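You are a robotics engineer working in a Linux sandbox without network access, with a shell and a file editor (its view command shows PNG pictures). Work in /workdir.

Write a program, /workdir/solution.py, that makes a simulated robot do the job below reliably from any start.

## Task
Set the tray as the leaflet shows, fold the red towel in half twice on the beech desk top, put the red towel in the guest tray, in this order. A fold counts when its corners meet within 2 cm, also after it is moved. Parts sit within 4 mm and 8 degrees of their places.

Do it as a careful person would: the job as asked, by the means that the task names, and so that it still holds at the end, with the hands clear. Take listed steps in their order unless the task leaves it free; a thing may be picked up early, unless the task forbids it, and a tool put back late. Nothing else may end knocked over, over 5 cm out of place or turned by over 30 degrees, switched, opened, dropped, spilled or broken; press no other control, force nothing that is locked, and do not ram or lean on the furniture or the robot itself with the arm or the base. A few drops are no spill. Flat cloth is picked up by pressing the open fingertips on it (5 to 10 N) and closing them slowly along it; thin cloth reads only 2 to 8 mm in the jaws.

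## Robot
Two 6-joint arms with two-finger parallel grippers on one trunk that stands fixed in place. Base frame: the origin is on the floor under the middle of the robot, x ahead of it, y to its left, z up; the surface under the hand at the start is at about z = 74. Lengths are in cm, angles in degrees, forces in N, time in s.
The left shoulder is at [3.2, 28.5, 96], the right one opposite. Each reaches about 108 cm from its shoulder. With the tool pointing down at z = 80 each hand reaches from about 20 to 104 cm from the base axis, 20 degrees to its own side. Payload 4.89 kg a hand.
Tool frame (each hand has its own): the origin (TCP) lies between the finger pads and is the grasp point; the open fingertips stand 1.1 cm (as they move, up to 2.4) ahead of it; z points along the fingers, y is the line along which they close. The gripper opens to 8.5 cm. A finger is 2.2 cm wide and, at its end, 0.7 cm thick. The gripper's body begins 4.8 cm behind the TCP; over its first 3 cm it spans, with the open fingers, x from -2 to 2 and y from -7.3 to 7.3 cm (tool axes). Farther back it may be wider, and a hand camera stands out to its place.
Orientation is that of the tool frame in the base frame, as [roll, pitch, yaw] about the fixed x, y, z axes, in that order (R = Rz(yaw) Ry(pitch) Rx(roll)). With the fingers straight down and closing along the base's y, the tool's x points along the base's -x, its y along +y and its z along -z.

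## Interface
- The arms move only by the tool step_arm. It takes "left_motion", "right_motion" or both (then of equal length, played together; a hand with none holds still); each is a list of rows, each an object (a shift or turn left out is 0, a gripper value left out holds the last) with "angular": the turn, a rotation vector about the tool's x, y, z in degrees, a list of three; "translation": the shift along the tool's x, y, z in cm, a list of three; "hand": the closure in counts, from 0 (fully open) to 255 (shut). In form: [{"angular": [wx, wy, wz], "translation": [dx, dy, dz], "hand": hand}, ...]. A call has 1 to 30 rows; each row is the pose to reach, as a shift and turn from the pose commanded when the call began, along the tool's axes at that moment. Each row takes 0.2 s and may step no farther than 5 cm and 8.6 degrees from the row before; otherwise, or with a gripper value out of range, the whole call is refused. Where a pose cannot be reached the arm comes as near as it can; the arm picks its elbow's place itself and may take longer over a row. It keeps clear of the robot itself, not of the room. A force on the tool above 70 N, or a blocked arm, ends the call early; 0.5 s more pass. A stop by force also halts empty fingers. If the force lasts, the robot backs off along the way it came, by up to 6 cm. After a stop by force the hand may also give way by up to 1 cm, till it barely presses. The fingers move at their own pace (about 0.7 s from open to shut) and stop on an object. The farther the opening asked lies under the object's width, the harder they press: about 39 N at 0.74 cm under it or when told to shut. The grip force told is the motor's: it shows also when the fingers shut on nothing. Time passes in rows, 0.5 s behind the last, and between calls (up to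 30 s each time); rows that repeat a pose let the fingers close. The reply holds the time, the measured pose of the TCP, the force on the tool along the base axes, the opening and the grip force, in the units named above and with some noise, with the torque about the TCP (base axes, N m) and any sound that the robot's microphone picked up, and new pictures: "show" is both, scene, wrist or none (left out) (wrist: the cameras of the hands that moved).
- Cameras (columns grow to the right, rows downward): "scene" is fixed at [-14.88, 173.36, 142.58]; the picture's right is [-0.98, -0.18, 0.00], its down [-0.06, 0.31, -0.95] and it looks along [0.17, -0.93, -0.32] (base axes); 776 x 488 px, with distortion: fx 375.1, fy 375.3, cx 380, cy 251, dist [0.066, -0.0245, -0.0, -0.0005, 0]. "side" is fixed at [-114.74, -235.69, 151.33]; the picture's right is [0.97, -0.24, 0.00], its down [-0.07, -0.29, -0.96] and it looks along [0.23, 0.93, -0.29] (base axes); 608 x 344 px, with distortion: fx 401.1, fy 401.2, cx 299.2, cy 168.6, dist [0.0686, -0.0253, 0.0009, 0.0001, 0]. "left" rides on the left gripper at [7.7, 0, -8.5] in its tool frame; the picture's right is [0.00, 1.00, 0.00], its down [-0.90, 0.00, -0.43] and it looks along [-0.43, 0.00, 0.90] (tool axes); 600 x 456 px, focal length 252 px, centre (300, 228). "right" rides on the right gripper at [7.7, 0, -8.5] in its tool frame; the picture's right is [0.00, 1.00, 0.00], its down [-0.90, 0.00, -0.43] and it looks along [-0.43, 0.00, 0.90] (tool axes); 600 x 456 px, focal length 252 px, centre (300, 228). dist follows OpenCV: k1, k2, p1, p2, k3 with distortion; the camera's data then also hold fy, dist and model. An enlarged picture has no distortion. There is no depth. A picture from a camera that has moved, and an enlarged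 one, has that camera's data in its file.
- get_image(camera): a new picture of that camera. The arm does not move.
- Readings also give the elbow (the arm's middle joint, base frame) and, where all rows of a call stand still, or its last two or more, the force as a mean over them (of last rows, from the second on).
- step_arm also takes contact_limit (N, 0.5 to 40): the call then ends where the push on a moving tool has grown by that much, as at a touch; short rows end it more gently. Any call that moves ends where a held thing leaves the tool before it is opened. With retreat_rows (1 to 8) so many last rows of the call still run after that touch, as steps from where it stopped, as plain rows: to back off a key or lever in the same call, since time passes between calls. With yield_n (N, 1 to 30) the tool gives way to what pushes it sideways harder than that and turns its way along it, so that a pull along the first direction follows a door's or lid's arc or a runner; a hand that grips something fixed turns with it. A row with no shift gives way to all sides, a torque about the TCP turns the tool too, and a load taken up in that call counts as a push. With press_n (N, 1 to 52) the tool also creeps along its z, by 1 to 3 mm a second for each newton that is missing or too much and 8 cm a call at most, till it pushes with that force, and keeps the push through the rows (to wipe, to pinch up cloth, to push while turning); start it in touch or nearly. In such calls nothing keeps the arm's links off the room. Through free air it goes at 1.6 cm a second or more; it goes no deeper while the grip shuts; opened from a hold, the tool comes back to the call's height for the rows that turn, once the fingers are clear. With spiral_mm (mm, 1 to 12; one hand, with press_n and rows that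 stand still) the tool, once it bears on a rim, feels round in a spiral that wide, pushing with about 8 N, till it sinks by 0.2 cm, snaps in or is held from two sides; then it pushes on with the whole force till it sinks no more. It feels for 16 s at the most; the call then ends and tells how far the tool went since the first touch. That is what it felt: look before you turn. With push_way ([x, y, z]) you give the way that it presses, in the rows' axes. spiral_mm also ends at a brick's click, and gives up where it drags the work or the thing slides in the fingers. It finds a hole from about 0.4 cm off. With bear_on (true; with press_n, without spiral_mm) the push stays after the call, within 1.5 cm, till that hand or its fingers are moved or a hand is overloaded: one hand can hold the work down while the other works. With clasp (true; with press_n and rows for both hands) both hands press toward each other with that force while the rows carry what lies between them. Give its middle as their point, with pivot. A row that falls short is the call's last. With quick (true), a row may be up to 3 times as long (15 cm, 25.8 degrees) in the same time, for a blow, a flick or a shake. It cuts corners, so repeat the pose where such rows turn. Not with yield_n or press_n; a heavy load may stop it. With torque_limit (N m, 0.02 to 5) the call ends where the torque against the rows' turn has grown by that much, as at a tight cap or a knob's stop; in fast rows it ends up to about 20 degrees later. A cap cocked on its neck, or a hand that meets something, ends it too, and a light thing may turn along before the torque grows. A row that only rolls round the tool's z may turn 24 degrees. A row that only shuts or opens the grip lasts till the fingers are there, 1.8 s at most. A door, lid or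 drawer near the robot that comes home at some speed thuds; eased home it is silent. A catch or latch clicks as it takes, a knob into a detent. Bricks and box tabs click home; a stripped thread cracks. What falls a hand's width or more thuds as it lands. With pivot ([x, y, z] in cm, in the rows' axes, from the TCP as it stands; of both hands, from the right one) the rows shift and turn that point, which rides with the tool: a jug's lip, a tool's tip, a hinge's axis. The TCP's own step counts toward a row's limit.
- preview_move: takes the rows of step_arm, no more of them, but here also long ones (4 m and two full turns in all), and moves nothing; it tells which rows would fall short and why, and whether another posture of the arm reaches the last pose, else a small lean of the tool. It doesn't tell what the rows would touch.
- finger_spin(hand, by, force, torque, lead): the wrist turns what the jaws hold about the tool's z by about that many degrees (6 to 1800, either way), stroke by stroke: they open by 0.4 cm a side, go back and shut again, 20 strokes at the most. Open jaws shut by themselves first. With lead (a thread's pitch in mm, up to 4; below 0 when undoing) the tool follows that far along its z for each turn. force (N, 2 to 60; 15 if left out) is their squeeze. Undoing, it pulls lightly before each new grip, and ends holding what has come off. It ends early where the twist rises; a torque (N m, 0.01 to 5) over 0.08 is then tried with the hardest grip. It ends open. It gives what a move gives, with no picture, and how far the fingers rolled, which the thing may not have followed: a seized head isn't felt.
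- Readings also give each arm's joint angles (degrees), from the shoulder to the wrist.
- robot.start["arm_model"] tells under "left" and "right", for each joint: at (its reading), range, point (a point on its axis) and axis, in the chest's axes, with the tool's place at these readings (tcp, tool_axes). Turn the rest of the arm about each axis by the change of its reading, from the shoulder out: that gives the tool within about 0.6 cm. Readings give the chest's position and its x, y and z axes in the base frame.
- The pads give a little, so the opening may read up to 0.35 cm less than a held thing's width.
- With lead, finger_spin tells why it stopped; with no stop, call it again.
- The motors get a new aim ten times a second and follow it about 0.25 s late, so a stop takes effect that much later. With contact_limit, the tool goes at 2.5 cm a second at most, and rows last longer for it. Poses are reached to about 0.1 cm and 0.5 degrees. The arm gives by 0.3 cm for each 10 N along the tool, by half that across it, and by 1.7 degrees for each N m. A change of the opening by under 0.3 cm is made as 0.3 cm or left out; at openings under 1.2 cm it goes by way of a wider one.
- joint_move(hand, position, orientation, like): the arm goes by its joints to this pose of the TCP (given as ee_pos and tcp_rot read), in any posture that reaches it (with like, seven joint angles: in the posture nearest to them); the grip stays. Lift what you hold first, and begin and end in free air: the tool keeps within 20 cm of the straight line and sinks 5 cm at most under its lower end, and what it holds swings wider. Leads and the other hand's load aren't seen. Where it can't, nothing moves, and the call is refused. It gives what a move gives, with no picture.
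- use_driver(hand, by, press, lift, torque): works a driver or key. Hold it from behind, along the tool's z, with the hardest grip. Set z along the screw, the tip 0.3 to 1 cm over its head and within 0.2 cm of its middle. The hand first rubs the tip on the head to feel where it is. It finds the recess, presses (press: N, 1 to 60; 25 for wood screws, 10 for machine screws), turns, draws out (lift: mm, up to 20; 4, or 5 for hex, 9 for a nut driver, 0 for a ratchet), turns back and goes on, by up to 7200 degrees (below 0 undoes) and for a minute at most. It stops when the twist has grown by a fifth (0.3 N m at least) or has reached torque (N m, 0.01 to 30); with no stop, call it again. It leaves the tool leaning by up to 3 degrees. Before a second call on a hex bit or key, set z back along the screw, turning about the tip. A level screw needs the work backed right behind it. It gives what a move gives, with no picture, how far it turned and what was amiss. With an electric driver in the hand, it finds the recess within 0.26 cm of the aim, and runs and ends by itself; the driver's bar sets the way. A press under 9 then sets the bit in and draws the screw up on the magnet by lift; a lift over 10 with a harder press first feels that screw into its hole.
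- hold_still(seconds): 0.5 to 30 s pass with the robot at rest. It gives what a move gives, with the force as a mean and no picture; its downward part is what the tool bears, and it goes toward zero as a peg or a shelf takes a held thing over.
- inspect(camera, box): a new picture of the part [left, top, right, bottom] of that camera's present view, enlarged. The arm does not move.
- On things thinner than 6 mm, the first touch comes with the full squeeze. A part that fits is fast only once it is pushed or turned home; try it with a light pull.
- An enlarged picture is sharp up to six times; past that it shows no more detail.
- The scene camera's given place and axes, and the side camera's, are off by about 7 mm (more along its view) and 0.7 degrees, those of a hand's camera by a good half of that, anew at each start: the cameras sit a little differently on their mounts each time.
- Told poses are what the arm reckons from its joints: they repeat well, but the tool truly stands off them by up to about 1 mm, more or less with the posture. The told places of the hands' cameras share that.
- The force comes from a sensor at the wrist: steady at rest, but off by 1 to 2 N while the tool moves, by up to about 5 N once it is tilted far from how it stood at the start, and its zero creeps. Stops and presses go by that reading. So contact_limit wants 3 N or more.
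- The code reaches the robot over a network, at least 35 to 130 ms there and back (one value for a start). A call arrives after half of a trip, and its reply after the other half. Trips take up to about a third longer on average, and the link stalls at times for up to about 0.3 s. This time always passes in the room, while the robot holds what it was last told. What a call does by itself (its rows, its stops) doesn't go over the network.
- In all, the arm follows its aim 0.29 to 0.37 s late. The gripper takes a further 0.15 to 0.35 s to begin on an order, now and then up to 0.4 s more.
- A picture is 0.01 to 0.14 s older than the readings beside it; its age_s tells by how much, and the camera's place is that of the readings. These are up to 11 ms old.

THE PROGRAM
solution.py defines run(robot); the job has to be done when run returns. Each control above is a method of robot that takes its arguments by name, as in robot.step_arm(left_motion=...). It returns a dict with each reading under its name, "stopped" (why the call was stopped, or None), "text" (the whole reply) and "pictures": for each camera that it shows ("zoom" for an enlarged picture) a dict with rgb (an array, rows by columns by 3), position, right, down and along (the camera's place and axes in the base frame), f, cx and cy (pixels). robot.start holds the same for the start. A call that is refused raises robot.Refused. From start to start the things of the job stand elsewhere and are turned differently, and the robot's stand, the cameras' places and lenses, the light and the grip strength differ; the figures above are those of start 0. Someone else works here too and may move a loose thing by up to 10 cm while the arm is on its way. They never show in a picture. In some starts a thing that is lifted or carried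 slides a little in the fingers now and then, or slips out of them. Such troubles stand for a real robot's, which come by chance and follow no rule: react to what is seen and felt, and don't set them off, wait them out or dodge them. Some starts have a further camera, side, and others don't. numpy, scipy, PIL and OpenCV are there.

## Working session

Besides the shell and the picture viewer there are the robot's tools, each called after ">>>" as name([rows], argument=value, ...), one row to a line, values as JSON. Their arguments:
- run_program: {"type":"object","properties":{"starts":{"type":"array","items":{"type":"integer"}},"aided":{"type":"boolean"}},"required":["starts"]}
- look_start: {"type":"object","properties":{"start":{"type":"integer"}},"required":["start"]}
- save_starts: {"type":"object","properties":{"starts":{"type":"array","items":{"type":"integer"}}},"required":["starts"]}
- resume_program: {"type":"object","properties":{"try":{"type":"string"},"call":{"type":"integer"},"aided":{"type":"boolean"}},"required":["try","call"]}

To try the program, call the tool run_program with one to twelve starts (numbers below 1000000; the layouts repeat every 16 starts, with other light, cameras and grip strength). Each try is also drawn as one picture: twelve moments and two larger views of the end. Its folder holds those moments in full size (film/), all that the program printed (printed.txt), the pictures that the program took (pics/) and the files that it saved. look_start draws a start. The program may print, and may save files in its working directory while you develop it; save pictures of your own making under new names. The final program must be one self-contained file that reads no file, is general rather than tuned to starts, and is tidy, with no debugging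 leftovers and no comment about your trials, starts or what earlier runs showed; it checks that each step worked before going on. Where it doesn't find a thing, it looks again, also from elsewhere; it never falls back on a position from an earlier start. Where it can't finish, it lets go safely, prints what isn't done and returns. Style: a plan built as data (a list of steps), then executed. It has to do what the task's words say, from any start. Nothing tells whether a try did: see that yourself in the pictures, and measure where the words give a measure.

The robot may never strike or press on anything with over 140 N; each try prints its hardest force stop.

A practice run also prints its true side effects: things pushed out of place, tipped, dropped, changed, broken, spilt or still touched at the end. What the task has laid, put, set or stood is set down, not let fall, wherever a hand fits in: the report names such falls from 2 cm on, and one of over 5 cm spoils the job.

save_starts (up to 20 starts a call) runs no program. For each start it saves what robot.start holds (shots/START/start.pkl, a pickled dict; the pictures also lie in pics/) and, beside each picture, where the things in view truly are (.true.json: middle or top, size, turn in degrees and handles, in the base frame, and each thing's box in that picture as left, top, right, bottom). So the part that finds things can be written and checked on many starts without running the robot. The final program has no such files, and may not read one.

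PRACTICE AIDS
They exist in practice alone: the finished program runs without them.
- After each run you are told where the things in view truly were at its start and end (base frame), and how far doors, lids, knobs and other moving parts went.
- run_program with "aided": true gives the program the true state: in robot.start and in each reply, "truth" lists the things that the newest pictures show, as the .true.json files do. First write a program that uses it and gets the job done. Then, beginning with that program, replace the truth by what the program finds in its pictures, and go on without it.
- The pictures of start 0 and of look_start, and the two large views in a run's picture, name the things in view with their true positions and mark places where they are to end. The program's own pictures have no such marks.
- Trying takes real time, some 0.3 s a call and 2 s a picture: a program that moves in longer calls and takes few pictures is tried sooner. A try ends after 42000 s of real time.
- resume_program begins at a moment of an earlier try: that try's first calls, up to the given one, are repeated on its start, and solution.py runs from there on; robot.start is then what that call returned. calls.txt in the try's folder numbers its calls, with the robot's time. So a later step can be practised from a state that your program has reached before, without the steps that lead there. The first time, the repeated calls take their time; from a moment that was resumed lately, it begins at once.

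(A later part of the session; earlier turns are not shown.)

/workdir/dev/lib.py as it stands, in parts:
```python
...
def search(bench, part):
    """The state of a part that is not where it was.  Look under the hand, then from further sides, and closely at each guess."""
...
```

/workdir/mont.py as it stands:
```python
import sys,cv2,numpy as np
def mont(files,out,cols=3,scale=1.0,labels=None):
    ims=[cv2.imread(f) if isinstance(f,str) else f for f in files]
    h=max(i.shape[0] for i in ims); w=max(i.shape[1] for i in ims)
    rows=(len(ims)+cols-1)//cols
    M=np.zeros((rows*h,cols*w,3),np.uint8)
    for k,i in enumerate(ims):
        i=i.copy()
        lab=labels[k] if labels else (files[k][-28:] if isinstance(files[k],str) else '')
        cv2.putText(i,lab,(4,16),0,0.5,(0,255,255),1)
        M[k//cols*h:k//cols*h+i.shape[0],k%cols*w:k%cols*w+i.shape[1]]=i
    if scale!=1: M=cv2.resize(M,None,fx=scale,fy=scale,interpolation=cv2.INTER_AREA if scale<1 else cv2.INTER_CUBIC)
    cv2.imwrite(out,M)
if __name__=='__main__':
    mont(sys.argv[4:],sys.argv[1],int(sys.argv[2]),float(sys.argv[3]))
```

```bash
cd /workdir && for s in 81 82 86 90 95 99; do echo "=== $s"; awk '/STEP fold it in half$/{on=1} on&&/STEP fold it in half again/{exit} {if(!on && /TRUTH/) last=$0; if(on && !p){print last; p=1}; if(on) print}' runs/054_start$s/log.txt | grep -v inspect | cut -c1-230 | head -22; done
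```

```text
=== 81
   TRUTH [[59.7,-13.5,74.1],[87.2,-13.6,74.2],[87.4,25.7,74.1],[60.8,26.1,74.1]] sides 27.5 26.6 / 39.6 39.3 diag 48.0 47.7 all 48.00
STEP fold it in half
#108 466s step_arm t=266.2 | l15 [85.14, 5.91, 76.93] [179.8, -0.1, 179.2] F[-0.5, -0.4, 0.2] o5.00 g0 | r15 [61.07, 6.33, 76.97] [-179.8, 1.2, 179.2] F[0.0, -0.1, 0.8] o5.00 g0 show=wrist
   touch left [85.2  5.9] changed 0.01
   touch right [61.1  6.3] changed 0.14
#109 469s step_arm t=267.8 | l4 [85.16, 5.91, 76.18] [179.9, 0.0, 179.2] F[-1.7, 0.8, 6.9] o5.03 g1 | r4 [61.07, 6.25, 76.25] [-179.9, 1.3, 179.2] F[-1.5, -1.1, 7.7] o5.03 g1 press_n=7.0
#110 480s step_arm t=271.9 | l5 [85.15, 5.92, 76.52] [179.9, 0.5, 179.2] F[0.0, 0.2, 6.1] o0.22 g35 | r5 [61.17, 6.29, 76.59] [179.8, 1.5, 179.2] F[-1.3, -0.4, 8.3] o0.22 g35 press_n=7.0
#111 486s step_arm t=273.2 | l3 [85.11, 5.91, 79.09] [180.0, 0.1, 179.2] F[0.4, 0.3, -0.7] o0.22 g36 | r3 [61.11, 6.24, 79.25] [179.9, 1.4, 179.2] F[0.4, 0.3, 0.1] o0.22 g35 show=wrist
      towel [[59.6, -11.4, 74.1], [87.1, -11.8, 74.2], [88.1, 22.7, 74.1], [60.9, 23.8, 74.1]] 0.89 78.4
   pinched [0.22, 0.22]
#112 492s step_arm t=275.5 | l8 [85.13, 5.98, 95.99] [179.9, -0.3, 179.2] F[0.2, -0.1, -0.6] o0.22 g35 | r8 [61.21, 6.3, 96.24] [-179.7, 2.1, 179.3] F[0.1, 0.1, -0.8] o0.22 g35 show=wrist
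      towel [[59.6, 6.2, 75.7], [86.7, 2.9, 75.7], [87.7, 7.8, 76.2], [60.7, 6.1, 75.6]] 0.08 95.4
#113 495s step_arm t=276.8 | l5 [85.55, 5.91, 95.96] [179.9, -0.4, 179.2] F[-2.2, 0.0, -0.3] o0.22 g35 | r5 [60.87, 6.32, 96.27] [-179.7, 2.3, 179.3] F[2.9, 0.0, 0.1] o0.22 g35 contact_limit=3.0 STOP stopped in row 3 (left hand): 
   stretched to 24.6
   VARIANT shift_after
#114 504s step_arm t=279.3 | l9 [83.11, -11.57, 97.68] [-169.3, 14.6, -178.5] F[0.3, 0.2, -0.3] o0.22 g35 | r9 [59.17, -12.0, 97.62] [179.9, 16.2, 179.8] F[1.2, 0.0, -0.8] o0.22 g35 show=wrist
      towel [[58.6, -11.7, 77.5], [85.3, -14.3, 77.4], [86.5, -11.4, 78.5], [59.9, -11.4, 77.6]] 0.08 97.3
#115 515s step_arm t=283.0 | l15 [83.86, 14.96, 77.26] [-179.7, 0.1, -179.9] F[-0.6, -1.4, 1.0] o0.22 g35 | r15 [59.81, 15.04, 77.21] [-180.0, 1.5, 179.8] F[0.4, -0.6, 1.1] o0.22 g35 show=wrist
      towel [[58.6, -3.2, 74.2], [86.4, -3.1, 74.3], [87.2, -1.3, 74.1], [59.5, -2.5, 74.1]] 0.5 76.4
   S3 laid
#116 520s step_arm t=284.3 | l3 [79.57, 15.01, 77.19] [-179.8, 0.1, -179.9] F[0.3, 0.5, 0.5] o0.22 g34 | r3 [55.58, 15.0, 77.19] [-180.0, 1.5, 179.8] F[0.8, -0.1, 1.2] o0.22 g35 show=wrist
      towel [[54.8, -3.1, 74.0], [82.6, -2.5, 74.2], [83.5, -0.8, 74.1], [56.0, -2.4, 74.1]] 0.49 76.3
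=== 82
   TRUTH [[86.7,25.6,74.3],[59.2,23.9,74.1],[61.3,-15.6,74.1],[88.4,-13.4,74.9]] sides 27.6 27.2 / 39.0 39.6 diag 48.4 47.4 all 48.40
STEP fold it in half
#153 894s step_arm t=394.4 | l15 [85.27, 5.59, 76.93] [-179.9, -0.1, -176.8] F[-0.4, 1.0, 0.1] o5.04 g0 | r15 [61.64, 4.07, 77.04] [179.9, 2.0, -176.5] F[0.5, 0.3, 0.4] o4.99 g0 show=wrist
   touch left [85.3  5.6] changed 0.01
   touch right [61.8  4.2] changed 0.01
#154 897s step_arm t=396.0 | l4 [85.27, 5.58, 76.22] [-179.9, 0.1, -176.8] F[-2.3, 0.8, 7.0] o5.08 g1 | r4 [61.68, 4.11, 76.24] [179.9, 2.0, -176.5] F[-0.5, -0.4, 6.2] o4.99 g1 press_n=7.0
#155 916s step_arm t=401.4 | l5 [85.32, 5.57, 76.54] [180.0, 0.2, -176.7] F[-2.1, 1.4, 6.8] o0.23 g26 | r5 [61.71, 4.11, 76.59] [179.6, 2.3, -176.5] F[1.1, 1.6, 6.0] o0.23 g26 press_n=7.0
#156 921s step_arm t=402.7 | l3 [85.21, 5.56, 79.1] [180.0, 0.1, -176.7] F[-0.6, 0.4, -1.0] o0.23 g26 | r3 [61.68, 4.09, 79.19] [179.8, 2.1, -176.4] F[0.8, 0.5, -0.5] o0.23 g26 show=wrist
      towel [[87.7, 22.5, 74.3], [59.9, 21.7, 74.1], [61.4, -13.2, 74.1], [88.5, -10.9, 74.9]] 0.87 78.3
   pinched [0.23, 0.23]
#157 929s step_arm t=405.0 | l8 [85.09, 5.6, 96.11] [-179.2, 1.7, -176.7] F[-0.6, 0.5, -0.3] o0.23 g26 | r8 [61.89, 4.29, 96.25] [-179.4, 4.0, -176.4] F[0.3, 0.2, 0.0] o0.23 g26 show=wrist
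      towel [[88.3, 6.3, 76.0], [60.7, 6.2, 75.7], [61.2, 6.0, 76.1], [87.6, 3.7, 78.3]] 0.11 95.3
#158 933s step_arm t=406.2 | l5 [85.44, 5.55, 96.09] [-179.2, 1.7, -176.7] F[-1.5, 0.1, -0.8] o0.23 g26 | r5 [61.5, 4.23, 96.23] [-179.5, 4.0, -176.4] F[0.7, 0.0, 0.5] o0.23 g26 contact_limit=3.0 STOP stopped in row 3 (left hand):
   stretched to 23.9
   VARIANT lay_aside
#159 943s step_arm t=408.5 | l8 [83.1, -11.58, 97.67] [-169.5, 14.7, -178.8] F[-1.4, 0.3, -0.8] o0.23 g26 | r8 [59.78, -12.08, 97.67] [179.8, 17.4, -179.9] F[0.2, 0.3, -0.1] o0.23 g26 show=wrist
      towel [[86.8, -12.2, 77.9], [59.6, -9.9, 77.7], [59.4, -9.7, 78.2], [85.1, -13.9, 78.0]] 0.09 97.2
#160 963s step_arm t=412.6 | l16 [80.24, 15.08, 77.28] [179.8, -0.2, 180.0] F[-0.4, 0.8, 0.2] o0.23 g26 | r16 [56.98, 15.02, 77.17] [179.8, 2.9, -179.9] F[1.2, 0.0, 0.9] o0.23 g26 show=wrist
      towel [[84.4, -1.1, 74.1], [56.6, -2.5, 74.1], [55.6, -3.0, 73.8], [82.8, -2.0, 75.1]] 0.5 76.4
#161 975s step_arm t=415.1 | l9 [83.67, 3.01, 90.45] [-179.9, -0.2, 179.9] F[-0.7, 1.0, -0.8] o0.23 g26 | r9 [60.46, 2.97, 90.53] [179.7, 2.9, -180.0] F[0.7, 0.1, 0.0] o0.23 g25 show=wrist
      towel [[85.6, -4.3, 74.1], [58.3, -0.6, 74.1], [57.1, -0.9, 74.1], [83.9, -5.1, 74.7]] 0.23 89.6
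   VARIANT shift_after
=== 86
   TRUTH [[92.9,-12.5,74.4],[66.3,-13.5,74.1],[63.9,25.9,74.1],[91.4,26.3,74.1]] sides 26.6 27.5 / 38.8 39.5 diag 48.1 47.1 all 48.12
STEP fold it in half
#242 1606s step_arm t=656.1 | l15 [90.33, 7.27, 77.05] [179.9, 1.9, -177.9] F[0.4, -0.3, 0.3] o5.04 g0 | r15 [66.29, 6.26, 76.99] [-179.9, 3.7, -178.0] F[-0.2, 0.1, 0.3] o5.04 g0 show=wrist
   touch left [90.3  7.2] changed 0.01
   touch right [66.5  6.3] changed 0.08
#243 1610s step_arm t=657.8 | l4 [90.39, 7.23, 76.23] [-180.0, 2.0, -177.9] F[-0.6, 0.0, 4.4] o5.04 g1 | r4 [66.45, 6.28, 76.29] [-179.8, 3.8, -178.0] F[-1.8, -1.0, 6.9] o5.04 g1 press_n=7.0
#244 1640s step_arm t=665.4 | l5 [90.37, 7.18, 76.55] [-179.9, 2.1, -177.9] F[-1.8, -1.3, 8.1] o0.24 g34 | r5 [66.49, 6.28, 76.66] [-179.9, 3.9, -178.0] F[0.5, -1.5, 6.9] o0.33 g3 press_n=7.0
#245 1647s step_arm t=666.8 | l3 [90.37, 7.2, 79.09] [180.0, 2.1, -177.9] F[0.4, -0.2, -0.6] o0.24 g33 | r3 [66.41, 6.28, 79.15] [-179.8, 3.7, -178.0] F[0.4, 0.1, -0.6] o0.29 g3 show=wrist
      towel [[93.0, -10.3, 74.4], [65.8, -11.4, 74.1], [64.0, 23.9, 74.1], [91.5, 24.3, 74.1]] 0.89 78.3
   pinched [0.24, 0.29]
#246 1655s step_arm t=669.2 | l8 [89.96, 7.34, 96.2] [-176.1, 8.7, -177.6] F[-0.3, -1.1, -0.4] o0.24 g34 | r8 [66.27, 6.23, 96.23] [179.9, 10.9, -178.0] F[0.1, -0.2, -0.9] o0.29 g4 show=wrist
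      towel [[92.6, 6.4, 76.0], [65.7, 5.7, 76.0], [64.6, 5.5, 75.7], [91.6, 6.6, 76.7]] 0.09 95.6
#247 1660s step_arm t=670.6 | l5 [90.51, 7.38, 96.22] [-176.1, 8.7, -177.5] F[-0.4, -0.5, 0.1] o0.24 g33 | r5 [65.82, 6.22, 96.28] [179.9, 11.1, -178.0] F[-0.1, -0.5, -0.3] o0.29 g12 contact_limit=3.0 STOP stopped in row 4 (right 
   stretched to 24.6
   VARIANT lay_aside
#248 1669s step_arm t=673.2 | l9 [87.89, -11.4, 97.62] [-164.8, 21.8, -177.1] F[-0.6, -0.3, 0.6] o0.24 g34 | r9 [63.97, -12.0, 97.74] [-179.8, 23.3, 179.9] F[-0.2, -0.6, -0.7] o0.24 g34 show=wrist
      towel [[91.6, -12.2, 78.4], [64.7, -12.7, 78.0], [63.2, -13.0, 77.6], [90.2, -12.0, 78.7]] 0.1 97.4
#249 1683s step_arm t=677.2 | l16 [85.4, 14.93, 77.21] [180.0, 0.1, 179.8] F[0.3, -1.2, -0.1] o0.24 g34 | r16 [61.3, 15.04, 77.2] [179.9, 1.9, 179.7] F[0.2, -0.1, 0.7] o0.24 g34 show=wrist
      towel [[86.9, -3.2, 74.2], [59.6, -2.2, 73.3], [58.8, -1.4, 72.1], [85.9, -2.9, 74.1]] 0.49 76.3
#250 1691s step_arm t=679.8 | l9 [88.54, 3.06, 90.59] [-176.7, 7.4, 180.0] F[0.0, -0.3, 0.0] o0.24 g34 | r9 [64.66, 3.01, 90.59] [-180.0, 8.8, 179.9] F[-0.2, -0.1, -0.7] o0.24 g34 show=wrist
      towel [[89.6, -6.1, 74.1], [63.0, -0.5, 74.1], [62.0, 0.8, 74.4], [88.7, -5.4, 74.1]] 0.22 89.9
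   VARIANT shift_after
=== 90
   TRUTH [[59.7,-13.1,74.1],[87.1,-13.6,74.1],[88.3,25.3,74.4],[60.9,26.5,74.1]] sides 27.4 27.4 / 39.6 38.9 diag 47.9 47.9 all 47.90
STEP fold it in half
#107 474s step_arm t=265.4 | l15 [85.58, 6.01, 76.94] [-180.0, 0.0, 178.7] F[0.9, 0.2, 1.0] o5.03 g0 | r15 [61.46, 6.58, 77.0] [180.0, 1.3, 178.4] F[-0.3, -0.8, 1.1] o5.03 g0 show=wrist
   touch left [85.6  6. ] changed 0.00
   touch right [61.5  6.6] changed 0.02
#108 476s step_arm t=266.9 | l4 [85.58, 6.01, 76.31] [-180.0, 0.1, 178.8] F[-0.2, -0.1, 3.9] o5.03 g1 | r4 [61.46, 6.57, 76.37] [180.0, 1.3, 178.4] F[-0.3, -0.6, 0.6] o5.03 g0 press_n=7.0
#109 479s step_arm t=268.4 | l4 [85.59, 6.0, 76.29] [-180.0, 0.2, 178.8] F[-1.2, 0.3, 7.9] o5.07 g1 | r4 [61.48, 6.59, 76.3] [180.0, 1.3, 178.4] F[-1.1, -1.6, 8.1] o5.07 g1 press_n=7.0
#110 491s step_arm t=272.4 | l5 [85.63, 5.9, 76.62] [179.9, 0.1, 178.3] F[1.4, -0.8, 6.8] o0.23 g25 | r5 [61.55, 6.56, 76.67] [179.8, 1.5, 178.5] F[-0.5, -1.8, 8.9] o0.31 g26 press_n=7.0
#111 496s step_arm t=273.6 | l3 [85.53, 5.94, 79.23] [179.9, -0.1, 178.3] F[0.6, -0.1, -0.2] o0.23 g26 | r3 [61.49, 6.59, 79.26] [179.8, 1.5, 178.5] F[0.4, -0.8, 0.0] o0.23 g26 show=wrist
      towel [[58.5, -9.4, 74.1], [86.0, -11.8, 74.1], [87.8, 23.4, 74.4], [60.3, 24.0, 74.1]] 0.88 78.3
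   pinched [0.23, 0.23]
#112 502s step_arm t=275.9 | l8 [85.35, 6.05, 96.14] [-179.3, 1.6, 178.3] F[0.5, -0.4, 0.0] o0.23 g26 | r8 [61.64, 6.61, 96.3] [-179.7, 3.6, 178.4] F[-0.1, -0.8, -0.2] o0.23 g25 show=wrist
      towel [[59.3, 7.4, 76.7], [86.6, 5.4, 75.3], [87.4, 7.6, 75.7], [60.4, 7.0, 75.7]] 0.08 95.4
#113 505s step_arm t=277.2 | l5 [85.72, 6.06, 96.06] [-179.3, 1.5, 178.3] F[-1.1, 0.2, -0.1] o0.23 g26 | r5 [61.2, 6.6, 96.25] [-179.7, 3.7, 178.4] F[2.1, -0.9, -0.2] o0.23 g26 contact_limit=3.0 STOP stopped in row 3 (left hand): 
   stretched to 24.4
   VARIANT shift_after
#114 513s step_arm t=279.8 | l9 [83.2, -11.58, 97.73] [-169.3, 15.0, -178.4] F[0.4, 0.3, -0.4] o0.23 g26 | r9 [59.36, -11.97, 97.64] [179.9, 16.6, 180.0] F[-1.1, -1.5, -0.7] o0.23 g26 show=wrist
      towel [[58.7, -11.1, 77.8], [85.6, -12.7, 77.5], [85.9, -10.0, 78.1], [59.5, -11.0, 77.4]] 0.09 97.2
#115 524s step_arm t=283.4 | l15 [83.86, 14.97, 77.24] [-179.9, 0.3, -179.9] F[0.8, -0.9, 1.7] o0.23 g26 | r15 [59.85, 15.02, 77.28] [-180.0, 1.8, -179.6] F[0.3, -1.4, 2.3] o0.27 g26 show=wrist
      towel [[57.3, -1.8, 74.1], [85.0, -3.3, 74.2], [85.9, -2.4, 74.1], [58.2, -2.5, 74.1]] 0.49 76.3
   S3 laid
#116 531s step_arm t=284.9 | l3 [79.56, 14.93, 77.19] [180.0, 0.3, -179.9] F[1.3, 0.2, 1.5] o0.23 g26 | r3 [55.57, 15.04, 77.24] [179.9, 1.9, -180.0] F[0.4, -0.5, 1.1] o0.23 g26 show=wrist
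=== 95
   TRUTH [[65.6,-15.3,74.3],[93.1,-13.7,74.1],[91.6,25.6,74.1],[63.9,24.4,74.1]] sides 27.5 27.7 / 39.7 39.3 diag 48.5 48.0 all 48.46
STEP fold it in half
#107 481s step_arm t=262.0 | l15 [90.23, 5.81, 76.97] [179.9, 4.0, -177.9] F[0.4, -1.3, -0.4] o5.00 g0 | r15 [66.33, 4.72, 77.01] [-180.0, 5.5, -177.9] F[0.1, 0.0, 0.5] o5.03 g0 show=wrist
   touch left [90.4  5.8] changed 0.00
   touch right [66.6  4.8] changed 0.02
#108 484s step_arm t=263.6 | l4 [90.32, 5.77, 76.24] [-179.9, 4.2, -177.9] F[1.1, -1.1, 7.8] o5.03 g1 | r4 [66.42, 4.78, 76.25] [-179.9, 5.5, -177.9] F[-1.1, -0.9, 6.2] o5.07 g1 press_n=7.0
#109 510s step_arm t=271.1 | l5 [90.32, 5.77, 76.59] [-179.8, 4.1, -177.9] F[0.4, -2.5, 6.4] o0.41 g5 | r5 [66.47, 4.77, 76.6] [179.9, 5.9, -177.8] F[0.6, -0.5, 6.8] o0.22 g37 press_n=7.0
#110 516s step_arm t=272.9 | l3 [90.31, 5.77, 79.13] [-179.9, 3.9, -177.9] F[0.2, -0.8, -0.6] o0.22 g37 | r3 [66.42, 4.77, 79.09] [-180.0, 5.7, -177.8] F[-0.1, -0.5, -0.6] o0.22 g37 show=wrist
      towel [[65.4, -12.9, 74.4], [93.0, -11.6, 74.1], [91.8, 23.6, 74.1], [64.1, 22.5, 74.1]] 0.9 78.3
   pinched [0.22, 0.22]
#111 523s step_arm t=275.3 | l8 [90.03, 5.92, 96.11] [-176.1, 8.5, -177.4] F[1.1, -1.2, -1.2] o0.22 g37 | r8 [66.43, 4.76, 96.11] [-180.0, 10.8, -177.7] F[0.1, -0.3, -0.5] o0.22 g37 show=wrist
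      towel [[64.9, 5.0, 75.7], [92.2, 5.0, 75.8], [92.6, 5.8, 75.5], [65.5, 6.1, 75.8]] 0.09 95.4
#112 527s step_arm t=276.5 | l5 [90.39, 5.89, 96.04] [-176.1, 8.6, -177.5] F[0.2, -0.9, 0.0] o0.22 g37 | r5 [66.06, 4.84, 96.15] [-180.0, 10.8, -177.7] F[1.2, 0.1, -0.4] o0.22 g37 contact_limit=3.0 STOP stopped in row 3 (left hand
   stretched to 24.3
   VARIANT lay_aside
#113 535s step_arm t=279.0 | l9 [87.82, -11.47, 97.61] [-164.9, 21.8, -177.2] F[1.2, -1.4, -0.2] o0.22 g36 | r9 [64.09, -12.06, 97.65] [-179.9, 24.2, -179.9] F[0.5, 0.4, -0.3] o0.22 g37 show=wrist
      towel [[63.3, -11.4, 77.8], [90.4, -12.9, 78.1], [91.1, -12.5, 78.0], [63.9, -10.1, 78.0]] 0.09 97.5
#114 549s step_arm t=282.9 | l16 [85.25, 15.05, 77.18] [179.9, 0.3, 179.8] F[0.8, -1.1, 0.2] o0.22 g37 | r16 [61.54, 14.94, 77.14] [-179.8, 2.4, 179.8] F[-0.5, -1.0, 2.1] o0.22 g37 show=wrist
      towel [[59.4, -3.2, 73.7], [86.9, -3.0, 74.3], [87.2, -3.0, 74.1], [59.8, -2.3, 73.2]] 0.49 76.4
#115 558s step_arm t=285.4 | l9 [88.45, 3.1, 90.54] [-177.3, 5.5, 179.9] F[0.2, -1.0, -0.8] o0.22 g37 | r9 [64.86, 2.93, 90.42] [-179.9, 7.3, 179.9] F[0.1, 0.0, -0.3] o0.22 g37 show=wrist
      towel [[62.2, -0.5, 74.5], [88.9, -5.7, 74.2], [89.3, -5.6, 74.1], [62.5, 0.3, 74.1]] 0.2 89.7
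   VARIANT shift_after
=== 99
   TRUTH [[84.7,30.0,74.6],[57.7,29.2,75.5],[57.1,-9.4,74.1],[83.9,-9.1,75.5]] sides 27.0 26.8 / 39.1 38.6 diag 48.1 46.4 all 48.11
STEP fold it in half
#292 1846s step_arm t=765.7 | l16 [82.43, 10.19, 76.97] [-179.9, -0.1, 179.6] F[-0.3, 0.3, 0.1] o5.04 g0 | r16 [58.67, 10.44, 77.06] [179.8, 2.1, 179.4] F[0.3, 0.1, 0.2] o5.04 g0 show=wrist
   touch left [82.4 10.2] changed 0.01
   touch right [58.8 10.4] changed 0.02
#293 1850s step_arm t=767.3 | l4 [82.45, 10.19, 76.31] [180.0, 0.1, 179.6] F[-3.1, 0.8, 9.0] o5.08 g1 | r4 [58.71, 10.39, 76.25] [179.8, 2.1, 179.4] F[-0.7, -0.9, 6.3] o5.04 g1 press_n=7.0
#294 1866s step_arm t=771.2 | l5 [82.5, 10.21, 76.62] [-180.0, 0.4, 179.7] F[-0.5, 1.8, 6.6] o0.24 g27 | r5 [58.73, 10.44, 76.59] [179.7, 2.3, 179.4] F[0.8, -0.5, 5.9] o0.24 g27 press_n=7.0
#295 1873s step_arm t=772.4 | l3 [82.48, 10.22, 79.19] [180.0, 0.1, 179.6] F[-1.0, 0.6, -0.1] o0.24 g27 | r3 [58.71, 10.43, 79.27] [179.8, 2.2, 179.4] F[0.0, 0.4, -0.3] o0.24 g27 show=wrist
      towel [[84.7, 27.8, 74.6], [57.8, 27.2, 75.6], [57.0, -7.1, 74.1], [83.8, -6.9, 75.5]] 0.89 78.4
   pinched [0.24, 0.24]
#296 1884s step_arm t=774.8 | l8 [82.42, 10.2, 96.06] [-179.8, -0.3, 179.6] F[-0.7, 0.4, -0.1] o0.24 g26 | r8 [58.89, 10.5, 96.12] [-179.8, 2.4, 179.5] F[0.0, 0.5, 0.2] o0.24 g27 show=wrist
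      towel [[84.2, 13.4, 75.7], [57.8, 12.5, 76.3], [56.9, 11.4, 75.8], [83.6, 10.5, 75.4]] 0.07 95.2
#297 1889s step_arm t=776.0 | l5 [82.8, 10.23, 95.93] [-179.8, -0.4, 179.6] F[-3.1, 0.3, -0.2] o0.24 g28 | r5 [58.56, 10.47, 96.18] [-179.8, 2.5, 179.4] F[2.8, -0.3, 0.0] o0.24 g27 contact_limit=3.0 STOP stopped in row 3 (left han
   stretched to 24.1
   VARIANT shift_after
#298 1901s step_arm t=778.9 | l11 [83.05, -11.65, 97.64] [-170.8, 13.2, -178.9] F[0.3, 0.0, -1.7] o0.24 g27 | r11 [59.62, -12.0, 97.64] [179.9, 15.2, -179.9] F[0.1, 0.1, -0.5] o0.24 g27 show=wrist
      towel [[85.8, -9.0, 77.9], [59.2, -10.0, 78.5], [58.8, -13.1, 77.4], [85.2, -11.7, 77.6]] 0.09 97.2
#299 1921s step_arm t=782.6 | l15 [83.58, 15.03, 77.24] [179.8, 0.2, -179.7] F[-1.0, -0.2, 0.9] o0.24 g26 | r15 [60.0, 15.01, 77.15] [180.0, 2.5, -180.0] F[0.4, -0.6, 0.7] o0.24 g27 show=wrist
      towel [[86.2, -2.4, 74.1], [58.6, -2.8, 74.1], [58.3, -3.2, 74.2], [85.2, -2.8, 75.7]] 0.49 76.3
   S3 laid
#300 1931s step_arm t=783.9 | l3 [79.29, 15.06, 77.26] [180.0, 0.0, -179.7] F[0.0, 0.0, 0.8] o0.24 g27 | r3 [55.78, 14.96, 77.16] [-179.9, 2.1, -179.9] F[0.9, 0.2, 0.7] o0.24 g27 show=wrist
      towel [[82.5, -1.8, 74.1], [55.9, -2.3, 72.6], [54.8, -3.1, 73.4], [81.5, -2.3, 75.7]] 0.49 76.4
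```

```bash
cd /workdir && grep -l "STEP fold it in half$" runs/*/log.txt | wc -l; cat > dev/t43.py <<'EOF'
"""fold-1 pinch statistics: material coordinate of the pinch and gather on each side"""
import re,ast,glob,numpy as np
rows=[]
for f in sorted(glob.glob('/workdir/runs/*/log.txt')):
    L=open(f).read().split('\n'); last=None
    for i,l in enumerate(L):
        m=re.search(r'TRUTH (\[\[.*\]\])',l)
        if m: last=np.array(ast.literal_eval(m.group(1)))
        if l.strip()=='STEP fold it in half' and last is not None:
            P=None; T=[]; rd=None
            for k in L[i+1:i+30]:
                if k.startswith('STEP') or k.startswith('SETBACK'): break
                if 'press_n=7' in k:
                    P=[np.array(ast.literal_eval(x)) for x in re.findall(r'\| [lr]\d+ (\[[^\]]*\])',k)]
                    R=[np.array(ast.literal_eval(x)) for x in re.findall(r'\| [lr]\d+ \[[^\]]*\] (\[[^\]]*\])',k)]
                m=re.search(r'^ +towel (\[\[.*\]\])',k)
                if m and P is not None: T.append(np.array(ast.literal_eval(m.group(1))))
                if 'pinched' in k: rd=k.strip()
            if P is None or len(P)<2 or len(T)<2: continue
            C=last; idx={}
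            c=C.mean(0)
            for j in range(4): idx[('f' if C[j,0]>c[0] else 'n')+('l' if C[j,1]>c[1] else 'r')]=j
            if len(idx)<4: continue
            out=f.split('/')[-2]+' o%d '%idx['nr']
            P=sorted(P,key=lambda p:p[0])
            for e,p in zip('nf',P):
                a,b=C[idx[e+'r']],C[idx[e+'l']]; u=(b-a)[:2]/np.linalg.norm((b-a)[:2])
                s=(p[:2]-(a+b)[:2]/2)@u
                g=[(T[0][idx[e+'r']]-a)[:2]@u,-(T[0][idx[e+'l']]-b)[:2]@u]
                dz=T[1][idx[e+'l'],2]-T[1][idx[e+'r'],2]
                out+='| %s len %.1f at %+.2f gather r%.1f l%.1f dz(l-r) %+.1f '%(e,np.linalg.norm(b-a),s,*g,dz)
            w=(P[1]-P[0])[:2]; w/=np.linalg.norm(w)
            out+='| dx %+.1f %+.1f '%tuple((T[1][idx[e+'l']]-T[1][idx[e+'r']])[:2]@w for e in 'nf')+str(rd)[8:]
            print(out)
EOF
python dev/t43.py
```

```text
26
035_start52 o1 | n len 39.7 at +0.07 gather r2.2 l2.2 dz(l-r) +0.1 | f len 39.3 at +0.32 gather r2.2 l2.0 dz(l-r) +0.2 | dx -0.4 -1.1 [0.23, 0.23]
035_start53 o0 | n len 39.8 at -0.02 gather r2.1 l2.3 dz(l-r) -0.1 | f len 38.6 at -0.40 gather r1.8 l2.2 dz(l-r) -0.1 | dx +0.9 +1.0 [0.24, 0.24]
035_start55 o1 | n len 39.4 at +0.27 gather r2.3 l2.1 dz(l-r) +0.4 | f len 38.2 at +0.67 gather r2.3 l1.8 dz(l-r) +0.9 | dx -0.2 -1.6 [0.29, 0.29]
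035_start56 o1 | n len 39.2 at +0.26 gather r2.3 l2.1 dz(l-r) +0.0 | f len 39.0 at +0.22 gather r2.1 l2.0 dz(l-r) +0.3 | dx -0.4 -0.6 [0.24, 0.24]
035_start56 o0 | n len 39.2 at +0.43 gather r2.4 l2.1 dz(l-r) +0.6 | f len 38.7 at -0.44 gather r3.9 l3.2 dz(l-r) -2.3 | dx +0.2 +3.0 [0.24, 0.24]
035_start56 o0 | n len 39.1 at +0.51 gather r2.4 l1.9 dz(l-r) +0.2 | f len 38.1 at -0.15 gather r2.0 l1.8 dz(l-r) -0.1 | dx +1.0 +0.9 [0.24, 0.28]
035_start57 o1 | n len 39.5 at +0.28 gather r2.4 l2.1 dz(l-r) -0.2 | f len 39.3 at -0.16 gather r2.1 l2.2 dz(l-r) -0.2 | dx -0.4 -0.3 [0.22, 0.22]
035_start57 o0 | n len 39.5 at -0.05 gather r3.8 l2.5 dz(l-r) -1.5 | f len 38.2 at -0.37 gather r3.7 l2.0 dz(l-r) -0.8 | dx +0.5 -0.0 [0.3, 0.22]
035_start57 o2 | n len 39.5 at +0.42 gather r2.4 l1.9 dz(l-r) -0.2 | f len 38.6 at -0.37 gather r1.9 l2.1 dz(l-r) -0.2 | dx +0.9 +1.4 [0.22, 0.22]
035_start58 o1 | n len 39.6 at +0.09 gather r2.2 l2.1 dz(l-r) +0.1 | f len 39.2 at -0.08 gather r1.9 l2.1 dz(l-r) +0.1 | dx -0.6 -0.8 [0.23, 0.23]
036_start52 o0 | n len 39.4 at +0.09 gather r2.3 l2.1 dz(l-r) -0.1 | f len 39.0 at +0.22 gather r2.0 l1.9 dz(l-r) +0.0 | dx -0.2 +0.1 [0.23, 0.23]
036_start58 o1 | n len 39.6 at +0.16 gather r2.3 l2.0 dz(l-r) +0.3 | f len 39.1 at -0.13 gather r1.9 l2.2 dz(l-r) +0.1 | dx -0.8 -0.7 [0.23, 0.23]
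036_start59 o2 | n len 39.4 at +0.21 gather r2.2 l2.2 dz(l-r) -0.1 | f len 39.1 at -0.10 gather r1.8 l2.0 dz(l-r) +0.0 | dx +0.5 +0.0 [0.24, 0.24]
036_start61 o0 | n len 39.4 at +0.17 gather r2.3 l2.0 dz(l-r) +0.3 | f len 38.6 at +0.21 gather r1.9 l1.8 dz(l-r) +0.3 | dx +1.3 -0.0 [0.25, 0.25]
052_start64 o1 | n len 39.1 at +0.13 gather r2.2 l2.3 dz(l-r) +0.3 | f len 39.1 at +0.06 gather r2.1 l2.1 dz(l-r) -0.1 | dx +0.3 -0.3 [0.24, 0.24]
052_start65 o3 | n len 39.4 at -0.09 gather r2.0 l2.2 dz(l-r) +0.2 | f len 37.7 at +0.22 gather r1.7 l1.6 dz(l-r) +0.1 | dx -1.2 -1.9 [0.23, 0.23]
052_start66 o0 | n len 39.7 at +0.00 gather r2.3 l2.1 dz(l-r) -0.5 | f len 38.5 at -0.15 gather r1.8 l2.0 dz(l-r) +0.5 | dx +1.1 -0.2 [0.23, 0.23]
052_start70 o1 | n len 39.5 at +0.02 gather r2.1 l2.1 dz(l-r) +0.1 | f len 39.5 at +0.05 gather r2.2 l2.1 dz(l-r) +0.2 | dx -0.5 -0.5 [0.24, 0.24]
052_start79 o1 | n len 39.8 at +0.09 gather r2.3 l2.2 dz(l-r) +0.6 | f len 39.3 at +0.26 gather r2.2 l2.0 dz(l-r) +0.2 | dx -0.5 -0.6 [0.25, 0.25]
053_start80 o0 | n len 39.5 at -0.16 gather r2.4 l2.2 dz(l-r) -0.6 | f len 38.4 at -0.20 gather r1.9 l1.9 dz(l-r) -0.6 | dx -0.1 +0.5 [0.24, 0.24]
053_start81 o0 | n len 39.2 at +0.19 gather r2.0 l2.1 dz(l-r) -0.1 | f len 38.7 at -0.48 gather r1.9 l2.1 dz(l-r) -0.8 | dx +0.6 +1.3 [0.3, 0.22]
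053_start82 o1 | n len 39.6 at +0.01 gather r2.2 l2.3 dz(l-r) +0.1 | f len 38.2 at +0.58 gather r2.1 l2.1 dz(l-r) +1.0 | dx +0.1 -1.5 [0.23, 0.23]
053_start86 o1 | n len 39.3 at +0.10 gather r2.2 l2.1 dz(l-r) +0.1 | f len 38.8 at +0.10 gather r2.0 l1.8 dz(l-r) -0.1 | dx -0.6 -0.8 [0.24, 0.24]
053_start95 o1 | n len 39.4 at +0.19 gather r2.3 l2.2 dz(l-r) +0.5 | f len 39.1 at +0.02 gather r2.0 l2.1 dz(l-r) -0.1 | dx -0.2 -0.2 [0.22, 0.22]
054_start81 o0 | n len 39.6 at +0.02 gather r2.1 l2.3 dz(l-r) -0.1 | f len 39.3 at -0.14 gather r1.8 l3.0 dz(l-r) +0.5 | dx +1.1 +0.9 [0.22, 0.22]
054_start82 o2 | n len 39.6 at -0.12 gather r2.4 l2.2 dz(l-r) -0.4 | f len 39.0 at -0.43 gather r2.5 l3.1 dz(l-r) -2.3 | dx -0.5 +0.9 [0.23, 0.23]
054_start86 o1 | n len 39.5 at -0.00 gather r2.1 l2.0 dz(l-r) -0.3 | f len 38.8 at +0.35 gather r2.2 l2.0 dz(l-r) +0.7 | dx -1.1 -1.0 [0.24, 0.29]
054_start90 o0 | n len 39.6 at -0.10 gather r3.7 l2.5 dz(l-r) -1.0 | f len 38.9 at -0.01 gather r1.8 l1.9 dz(l-r) +0.4 | dx +1.1 +0.7 [0.23, 0.23]
054_start95 o0 | n len 39.7 at +0.15 gather r2.4 l1.9 dz(l-r) +0.1 | f len 39.3 at -0.10 gather r2.1 l2.0 dz(l-r) -0.3 | dx +0.6 +0.4 [0.22, 0.22]
054_start99 o2 | n len 38.6 at +0.56 gather r2.3 l2.0 dz(l-r) +0.5 | f len 39.1 at -0.28 gather r2.2 l2.2 dz(l-r) +0.3 | dx +0.9 +0.6 [0.24, 0.24]
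```

```bash
cd /workdir/dev && cat p.py; python p.py 054_start90 2 1.0 107:r 111:r 107:l 111:l 112:r 112:l
```

```text
"""p.py RUN cols scale n:key ...: raw pictures of replies"""
from util import *
d='/workdir/runs/'+sys.argv[1]; ims=[]; names=[]
for a in sys.argv[4:]:
    n,k=a.split(':'); k={'l':'left','r':'right','z':'zoom','s':'scene','d':'side'}[k]
    ims.append(reply(d,int(n))['pictures'][k]['rgb'][:,:,::-1].copy()); names.append(a)
mont(ims,'/workdir/view/a.png',int(sys.argv[2]),float(sys.argv[3]),names)
```

View /workdir/view/a.png

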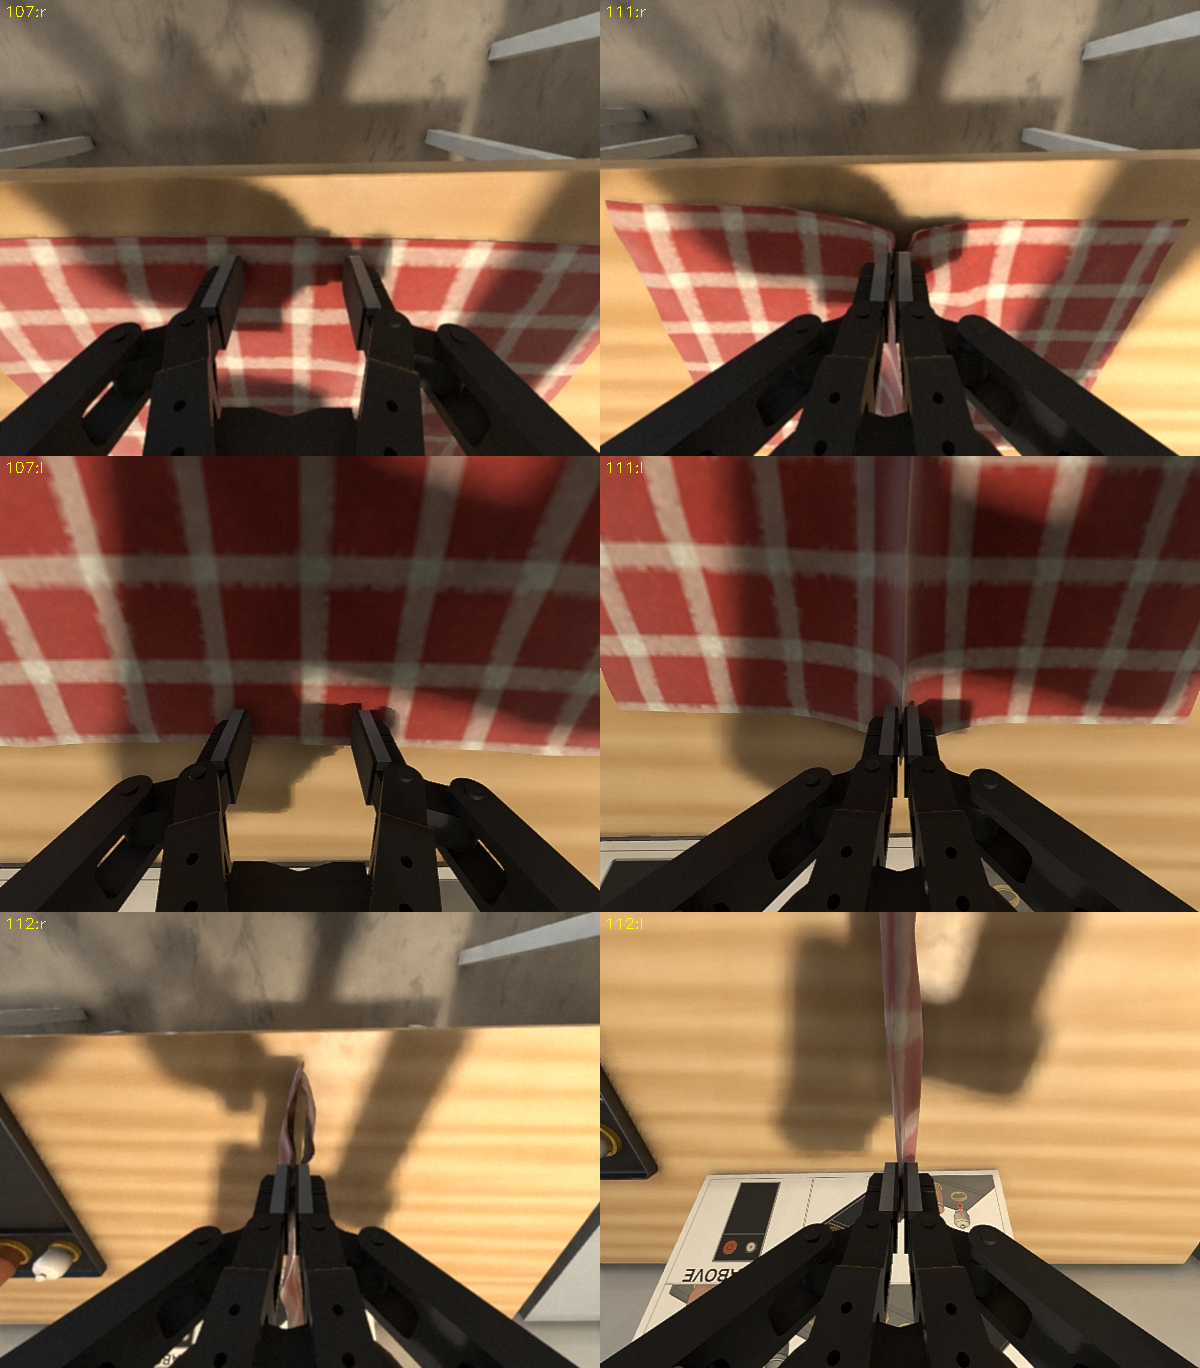

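```bash
cd /workdir && for s in 82 86 99; do echo "=== $s"; awk '/STEP spread/{on=1} /STEP fold it in half$/{exit} on' runs/054_start$s/log.txt | awk '/^#/{n=$1; if($0~/inspect/ && $0!~/scene/) printf "[z%s] ", n; if ($0~/STOP/ && $0!~/contact_limit/) printf "STOP%s ", n; next} /towel \[\[/{next} /touch/{next} /TRUTH/{next} /corner \[/{printf "c%s ", $NF; next} {gsub(/ +/," "); printf "%s; ", $0} END{print ""}' | sed 's/STEP/\nSTEP/g'; done
```

```text
=== 82

STEP spread the towel out; [z#55]  pinched [0.44]; [z#63]  pinched [1.36];  stretched to 33.7; [z#75] STOP#79  pinched [0.23, 0.28];  stretched to 31.1; [z#89]  open? share 0.73 [64.9 21.9] [ 66.1 -12.5] length 34.5 bow -0.5 0.5;  pinched [0.28, 0.23];  stretched to 30.9; [z#102]  open? share 0.76 [61.5 23.5] [ 61. -10.7] length 34.3 bow -0.1 -0.8;  pinched [0.32]; [z#110]  pinched [0.23];  stretched to 41.5; [z#123]  pinched [0.39, 0.32];  stretched to 30.8; [z#135]  open? share 0.81 [63.1 23.9] [ 64.9 -14.7] length 38.7 bow -0.1 0.3;  open? share 0.81 [63.1 23.9] [ 64.9 -14.7] length 38.7 bow -0.1 0.3; 
STEP smooth its corners;  clamped [0.16, 0.21];  stretched to 38.5; [z#152]  open? share 0.99 [59.4 23.8] [ 61.1 -15.6] length 39.4 bow -0.0 3.2; c0.04 c0.24 c0.19 c0.15  flat? share 0.99 [26.9 39.4];  open? share 0.99 [59.4 23.8] [ 61.1 -15.6] length 39.4 bow -0.0 3.2; c0.04 c0.24 c0.19 c0.15  flat? share 0.99 [26.9 39.4];  open? share 0.99 [59.4 23.8] [ 61.1 -15.6] length 39.4 bow -0.0 3.2; c0.04 c0.24 c0.19 c0.15 
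=== 86

STEP spread the towel out; [z#74]  pinched [0.29]; [z#82]  pinched [0.44];  stretched to 32.6; [z#94] STOP#98  pinched [0.24, 0.59];  stretched to 37.5; [z#108]  pinched [0.2, 0.35];  stretched to 36.8; [z#121]  pinched [0.24]; [z#129]  pinched [1.23];  stretched to 37.2; [z#141]  pinched [0.29]; [z#150]  pinched [0.35];  stretched to 36.7; [z#163]  pinched [0.29]; [z#171]  pinched [0.44];  stretched to 32.1; [z#183]  pinched [0.35]; [z#191]  pinched [0.84];  stretched to 38.1; [z#203] SETBACK the towel does not lie as it should; 
STEP spread the towel out; [z#209]  pinched [0.29, 0.33];  stretched to 32.6; [z#222] [z#224]  open? share 0.79 [75.4 23.8] [ 70. -12.9] length 37.1 bow -1.0 -6.6;  open? share 0.79 [75.4 23.8] [ 70. -12.9] length 37.1 bow -1.0 -6.6; 
STEP smooth its corners;  clamped [0.24, 0.2];  stretched to 36.9; [z#241]  open? share 0.99 [64. 25.9] [ 66.4 -13.4] length 39.4 bow -0.3 2.8; c0.75 c0.08 c0.06 c0.20  flat? share 0.99 [26.9 39.2];  open? share 0.99 [64. 25.9] [ 66.4 -13.4] length 39.4 bow -0.3 2.8; c0.75 c0.08 c0.06 c0.20  flat? share 0.99 [26.9 39.2];  open? share 0.99 [64. 25.9] [ 66.4 -13.4] length 39.4 bow -0.3 2.8; c0.75 c0.08 c0.06 c0.20 
=== 99

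STEP spread the towel out; [z#64]  pinched [0.28]; [z#72]  pinched [0.32];  stretched to 44.0; [z#85]  pinched [0.2]; [z#93]  pinched [0.4];  stretched to 38.8; [z#105]  pinched [0.36]; [z#113]  pinched [0.32];  stretched to 43.9; [z#125]  pinched [0.24, 0.2];  stretched to 32.0; [z#137]  open? share 0.87 [66.9 24.9] [ 60.5 -10.5] length 36.1 bow -0.7 -7.4;  pinched [0.48, 0.4];  stretched to 31.8; [z#150]  open? share 0.75 [63.7 23.9] [ 65.4 -11.8] length 35.8 bow -0.4 1.5;  pinched [0.24]; [z#158]  pinched [0.24];  stretched to 42.7; [z#170]  pinched [0.24, 0.2];  stretched to 33.1; [z#183]  open? share 0.65 [65.9 22.4] [66.9 -8.8] length 31.3 bow -0.2 1.2; SETBACK the towel does not lie as it should; 
STEP spread the towel out; [z#189]  open? share 0.64 [66. 22.2] [66.8 -8.8] length 31.0 bow -0.3 1.3;  pinched [1.08, 0.84];  stretched to 32.9; [z#202]  open? share 0.81 [59.8 19.5] [ 62.9 -11.4] length 31.1 bow -0.4 5.9;  pinched [0.28, 0.48];  stretched to 31.7; [z#215]  open? share 0.79 [59.9 21.9] [ 62.6 -13.8] length 35.8 bow -1.0 5.1;  pinched [0.24]; [z#223]  pinched [1.16];  stretched to 33.1; [z#235]  open? share 0.80 [61.3 22.2] [ 66. -14.] length 36.4 bow -0.7 8.1;  pinched [0.24, 0.28];  stretched to 34.8; [z#247]  open? share 0.79 [60.4 20.3] [ 67.8 -17.6] length 38.7 bow -1.1 10.1;  open? share 0.79 [60.4 20.3] [ 67.8 -17.6] length 38.7 bow -1.1 10.1; 
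STEP smooth its corners;  clamped [0.2, 0.2];  stretched to 38.4; [z#264]  open? share 0.98 [58.9 25.4] [ 60.6 -14.1] length 39.5 bow -0.1 1.3; c1.18 c0.37 c0.52 c-0.40 [z#269]  flat? share 0.98 [26.9 38.8];  open? share 0.98 [58.9 25.4] [ 60.7 -14.3] length 39.8 bow -0.2 1.4; c1.09 c0.40 c0.53 c-0.37  open? share 0.98 [58.9 25.4] [ 60.7 -14.3] length 39.8 bow -0.2 1.4;  clamped [0.2, 0.88];  stretched to 39.6; [z#286]  open? share 0.98 [60.1 26.6] [ 59.1 -12.7] length 39.3 bow -0.2 -1.1; c0.01 c1.06 c-0.01 c0.18 [z#291]  flat? share 0.98 [27. 39.];  open? share 0.98 [57.5 30. ] [57.1 -9.5] length 39.5 bow -0.0 0.0; c0.00 c0.35 c-0.18 c0.35  flat? share 0.98 [27. 39.];  open? share 0.98 [57.5 30. ] [57.1 -9.5] length 39.5 bow -0.0 0.0; c0.00 c0.35 c-0.18 c0.35 
```

```bash
cd /workdir/dev && cat sh4.py; cat util.py | head -40
```

```text
"""sh4.py k cols dx dy RUN_start:n,n ...: rectified zooms centred on the towel"""
from util import *
k=float(sys.argv[1]); ims=[]; names=[]; dx,dy=map(int,sys.argv[3:5])
for a in sys.argv[5:]:
    r,ns=a.split(':'); d='/workdir/runs/'+r; log=open(d+'/log.txt').read()
    for n in ns.split(','):
        h=re.search(r'^#%s .*inspect.* camera=(\w+)'%n,log,re.M).group(1)
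        v=view(d,int(n),h,key='zoom'); c=truth(v.reply)['red towel']['centre']; x0,y0=int(c[0]-dx/2),int(c[1]-dy/2)
        ims.append(rect(v,x0,x0+dx,y0,y0+dy,k=k,z=74.4)); names.append(r.split('start')[-1]+' #'+n)
mont(ims,'/workdir/view/a.png',int(sys.argv[2]),1.0,names)
import sys; sys.path[:0]=['/workdir/dev','/workdir']
from lib import *
import glob,pickle,time,os,re
from mont import mont
np.set_printoptions(precision=2,suppress=True,linewidth=200)
def truth(r): return {(x['name']+('_top' if 'top' in x else '')):x for x in (r.get('truth') or [])}
def state(d):
    st=pickle.load(open(d+'/state.pkl','rb')); cams={}
    for h,(m,t) in st['cams'].items():
        cams[h]=Camera(); cams[h].mount=m; cams[h].tint=t
    return st,cams
def reply(d,n): return pickle.load(open(d+'/reply_%03d.pkl'%n,'rb'))
def view(d,n,h='right',cams=None,key=None):
    r=reply(d,n); cams=cams or state(d)[1]; p=r['pictures'][key or h]
    v=View(p,cams[h],r.get(h+'_opening',8.5)); v.bgr=p['rgb'][:,:,::-1].copy(); v.reply=r; return v
def dots(im,px,col=(0,255,0),k=1,r=1):
    for p in np.reshape(px,(-1,2)): cv2.circle(im,tuple(((p+.5)*k).astype(int).tolist()),r,col,-1)
def lastn(d,key):
    return [int(f[-7:-4]) for f in sorted(glob.glob(d+'/reply_*.pkl')) if key in pickle.load(open(f,'rb'))['pictures']]
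def rect(v,x0=55,x1=98,y0=-22,y1=32,k=16,z=74.2,tr=None):
    g=plane(np.arange(x1,x0,-1/k),np.arange(y1,y0,-1/k),z); im=sample(v.bgr,v.project(g))
    for x in range(60,x1,5): cv2.putText(im,str(x),(0,int((x1-x)*k)+4),0,0.35,(255,255,255),1)
    for y in range(-50,y1,5): cv2.putText(im,'|%d'%y,(int((y1-y)*k)-1,im.shape[0]-3),0,0.35,(255,255,255),1)
    t=truth(v.reply).get('red towel')
    if t:
        for i,c in enumerate(t['own_corners']):
            p=(int((y1-c[1])*k),int((x1-c[0])*k)); cv2.circle(im,p,3,(0,255,0),-1); cv2.putText(im,str(i+1),(p[0]+4,p[1]-4-8*(i%2)),0,0.4,(0,255,0),1)
    return im
import lib
lib.note=print; lib.snapshot=lambda *a:0
class B:
    rings=Bench.rings
    def __init__(s,d):
        st,s.cameras=state(d); s.desk=st['desk']; s.wood=st['wood']; s.front=st.get('front',57.3); s.places={x:st['places'][x.name] for x in PARTS+RINGS}
def mark(im,p,x1=98,y1=32,k=16,col=(255,255,0),d=None):
    q=lambda p:(int((y1-p[1])*k),int((x1-p[0])*k)); cv2.circle(im,q(p),4,col,1)
    if d is not None: cv2.line(im,q(p),q(p[:2]+3*d),col,1)
```

```bash
cd /workdir/dev && python sh4.py 6 6 46 58 054_start86:74,94,108,121,141,163,183,203,209,222,241 054_start99:85,105,125,137,150,170,183,202,215,235,247,264,286
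```

```text
(no output)
```

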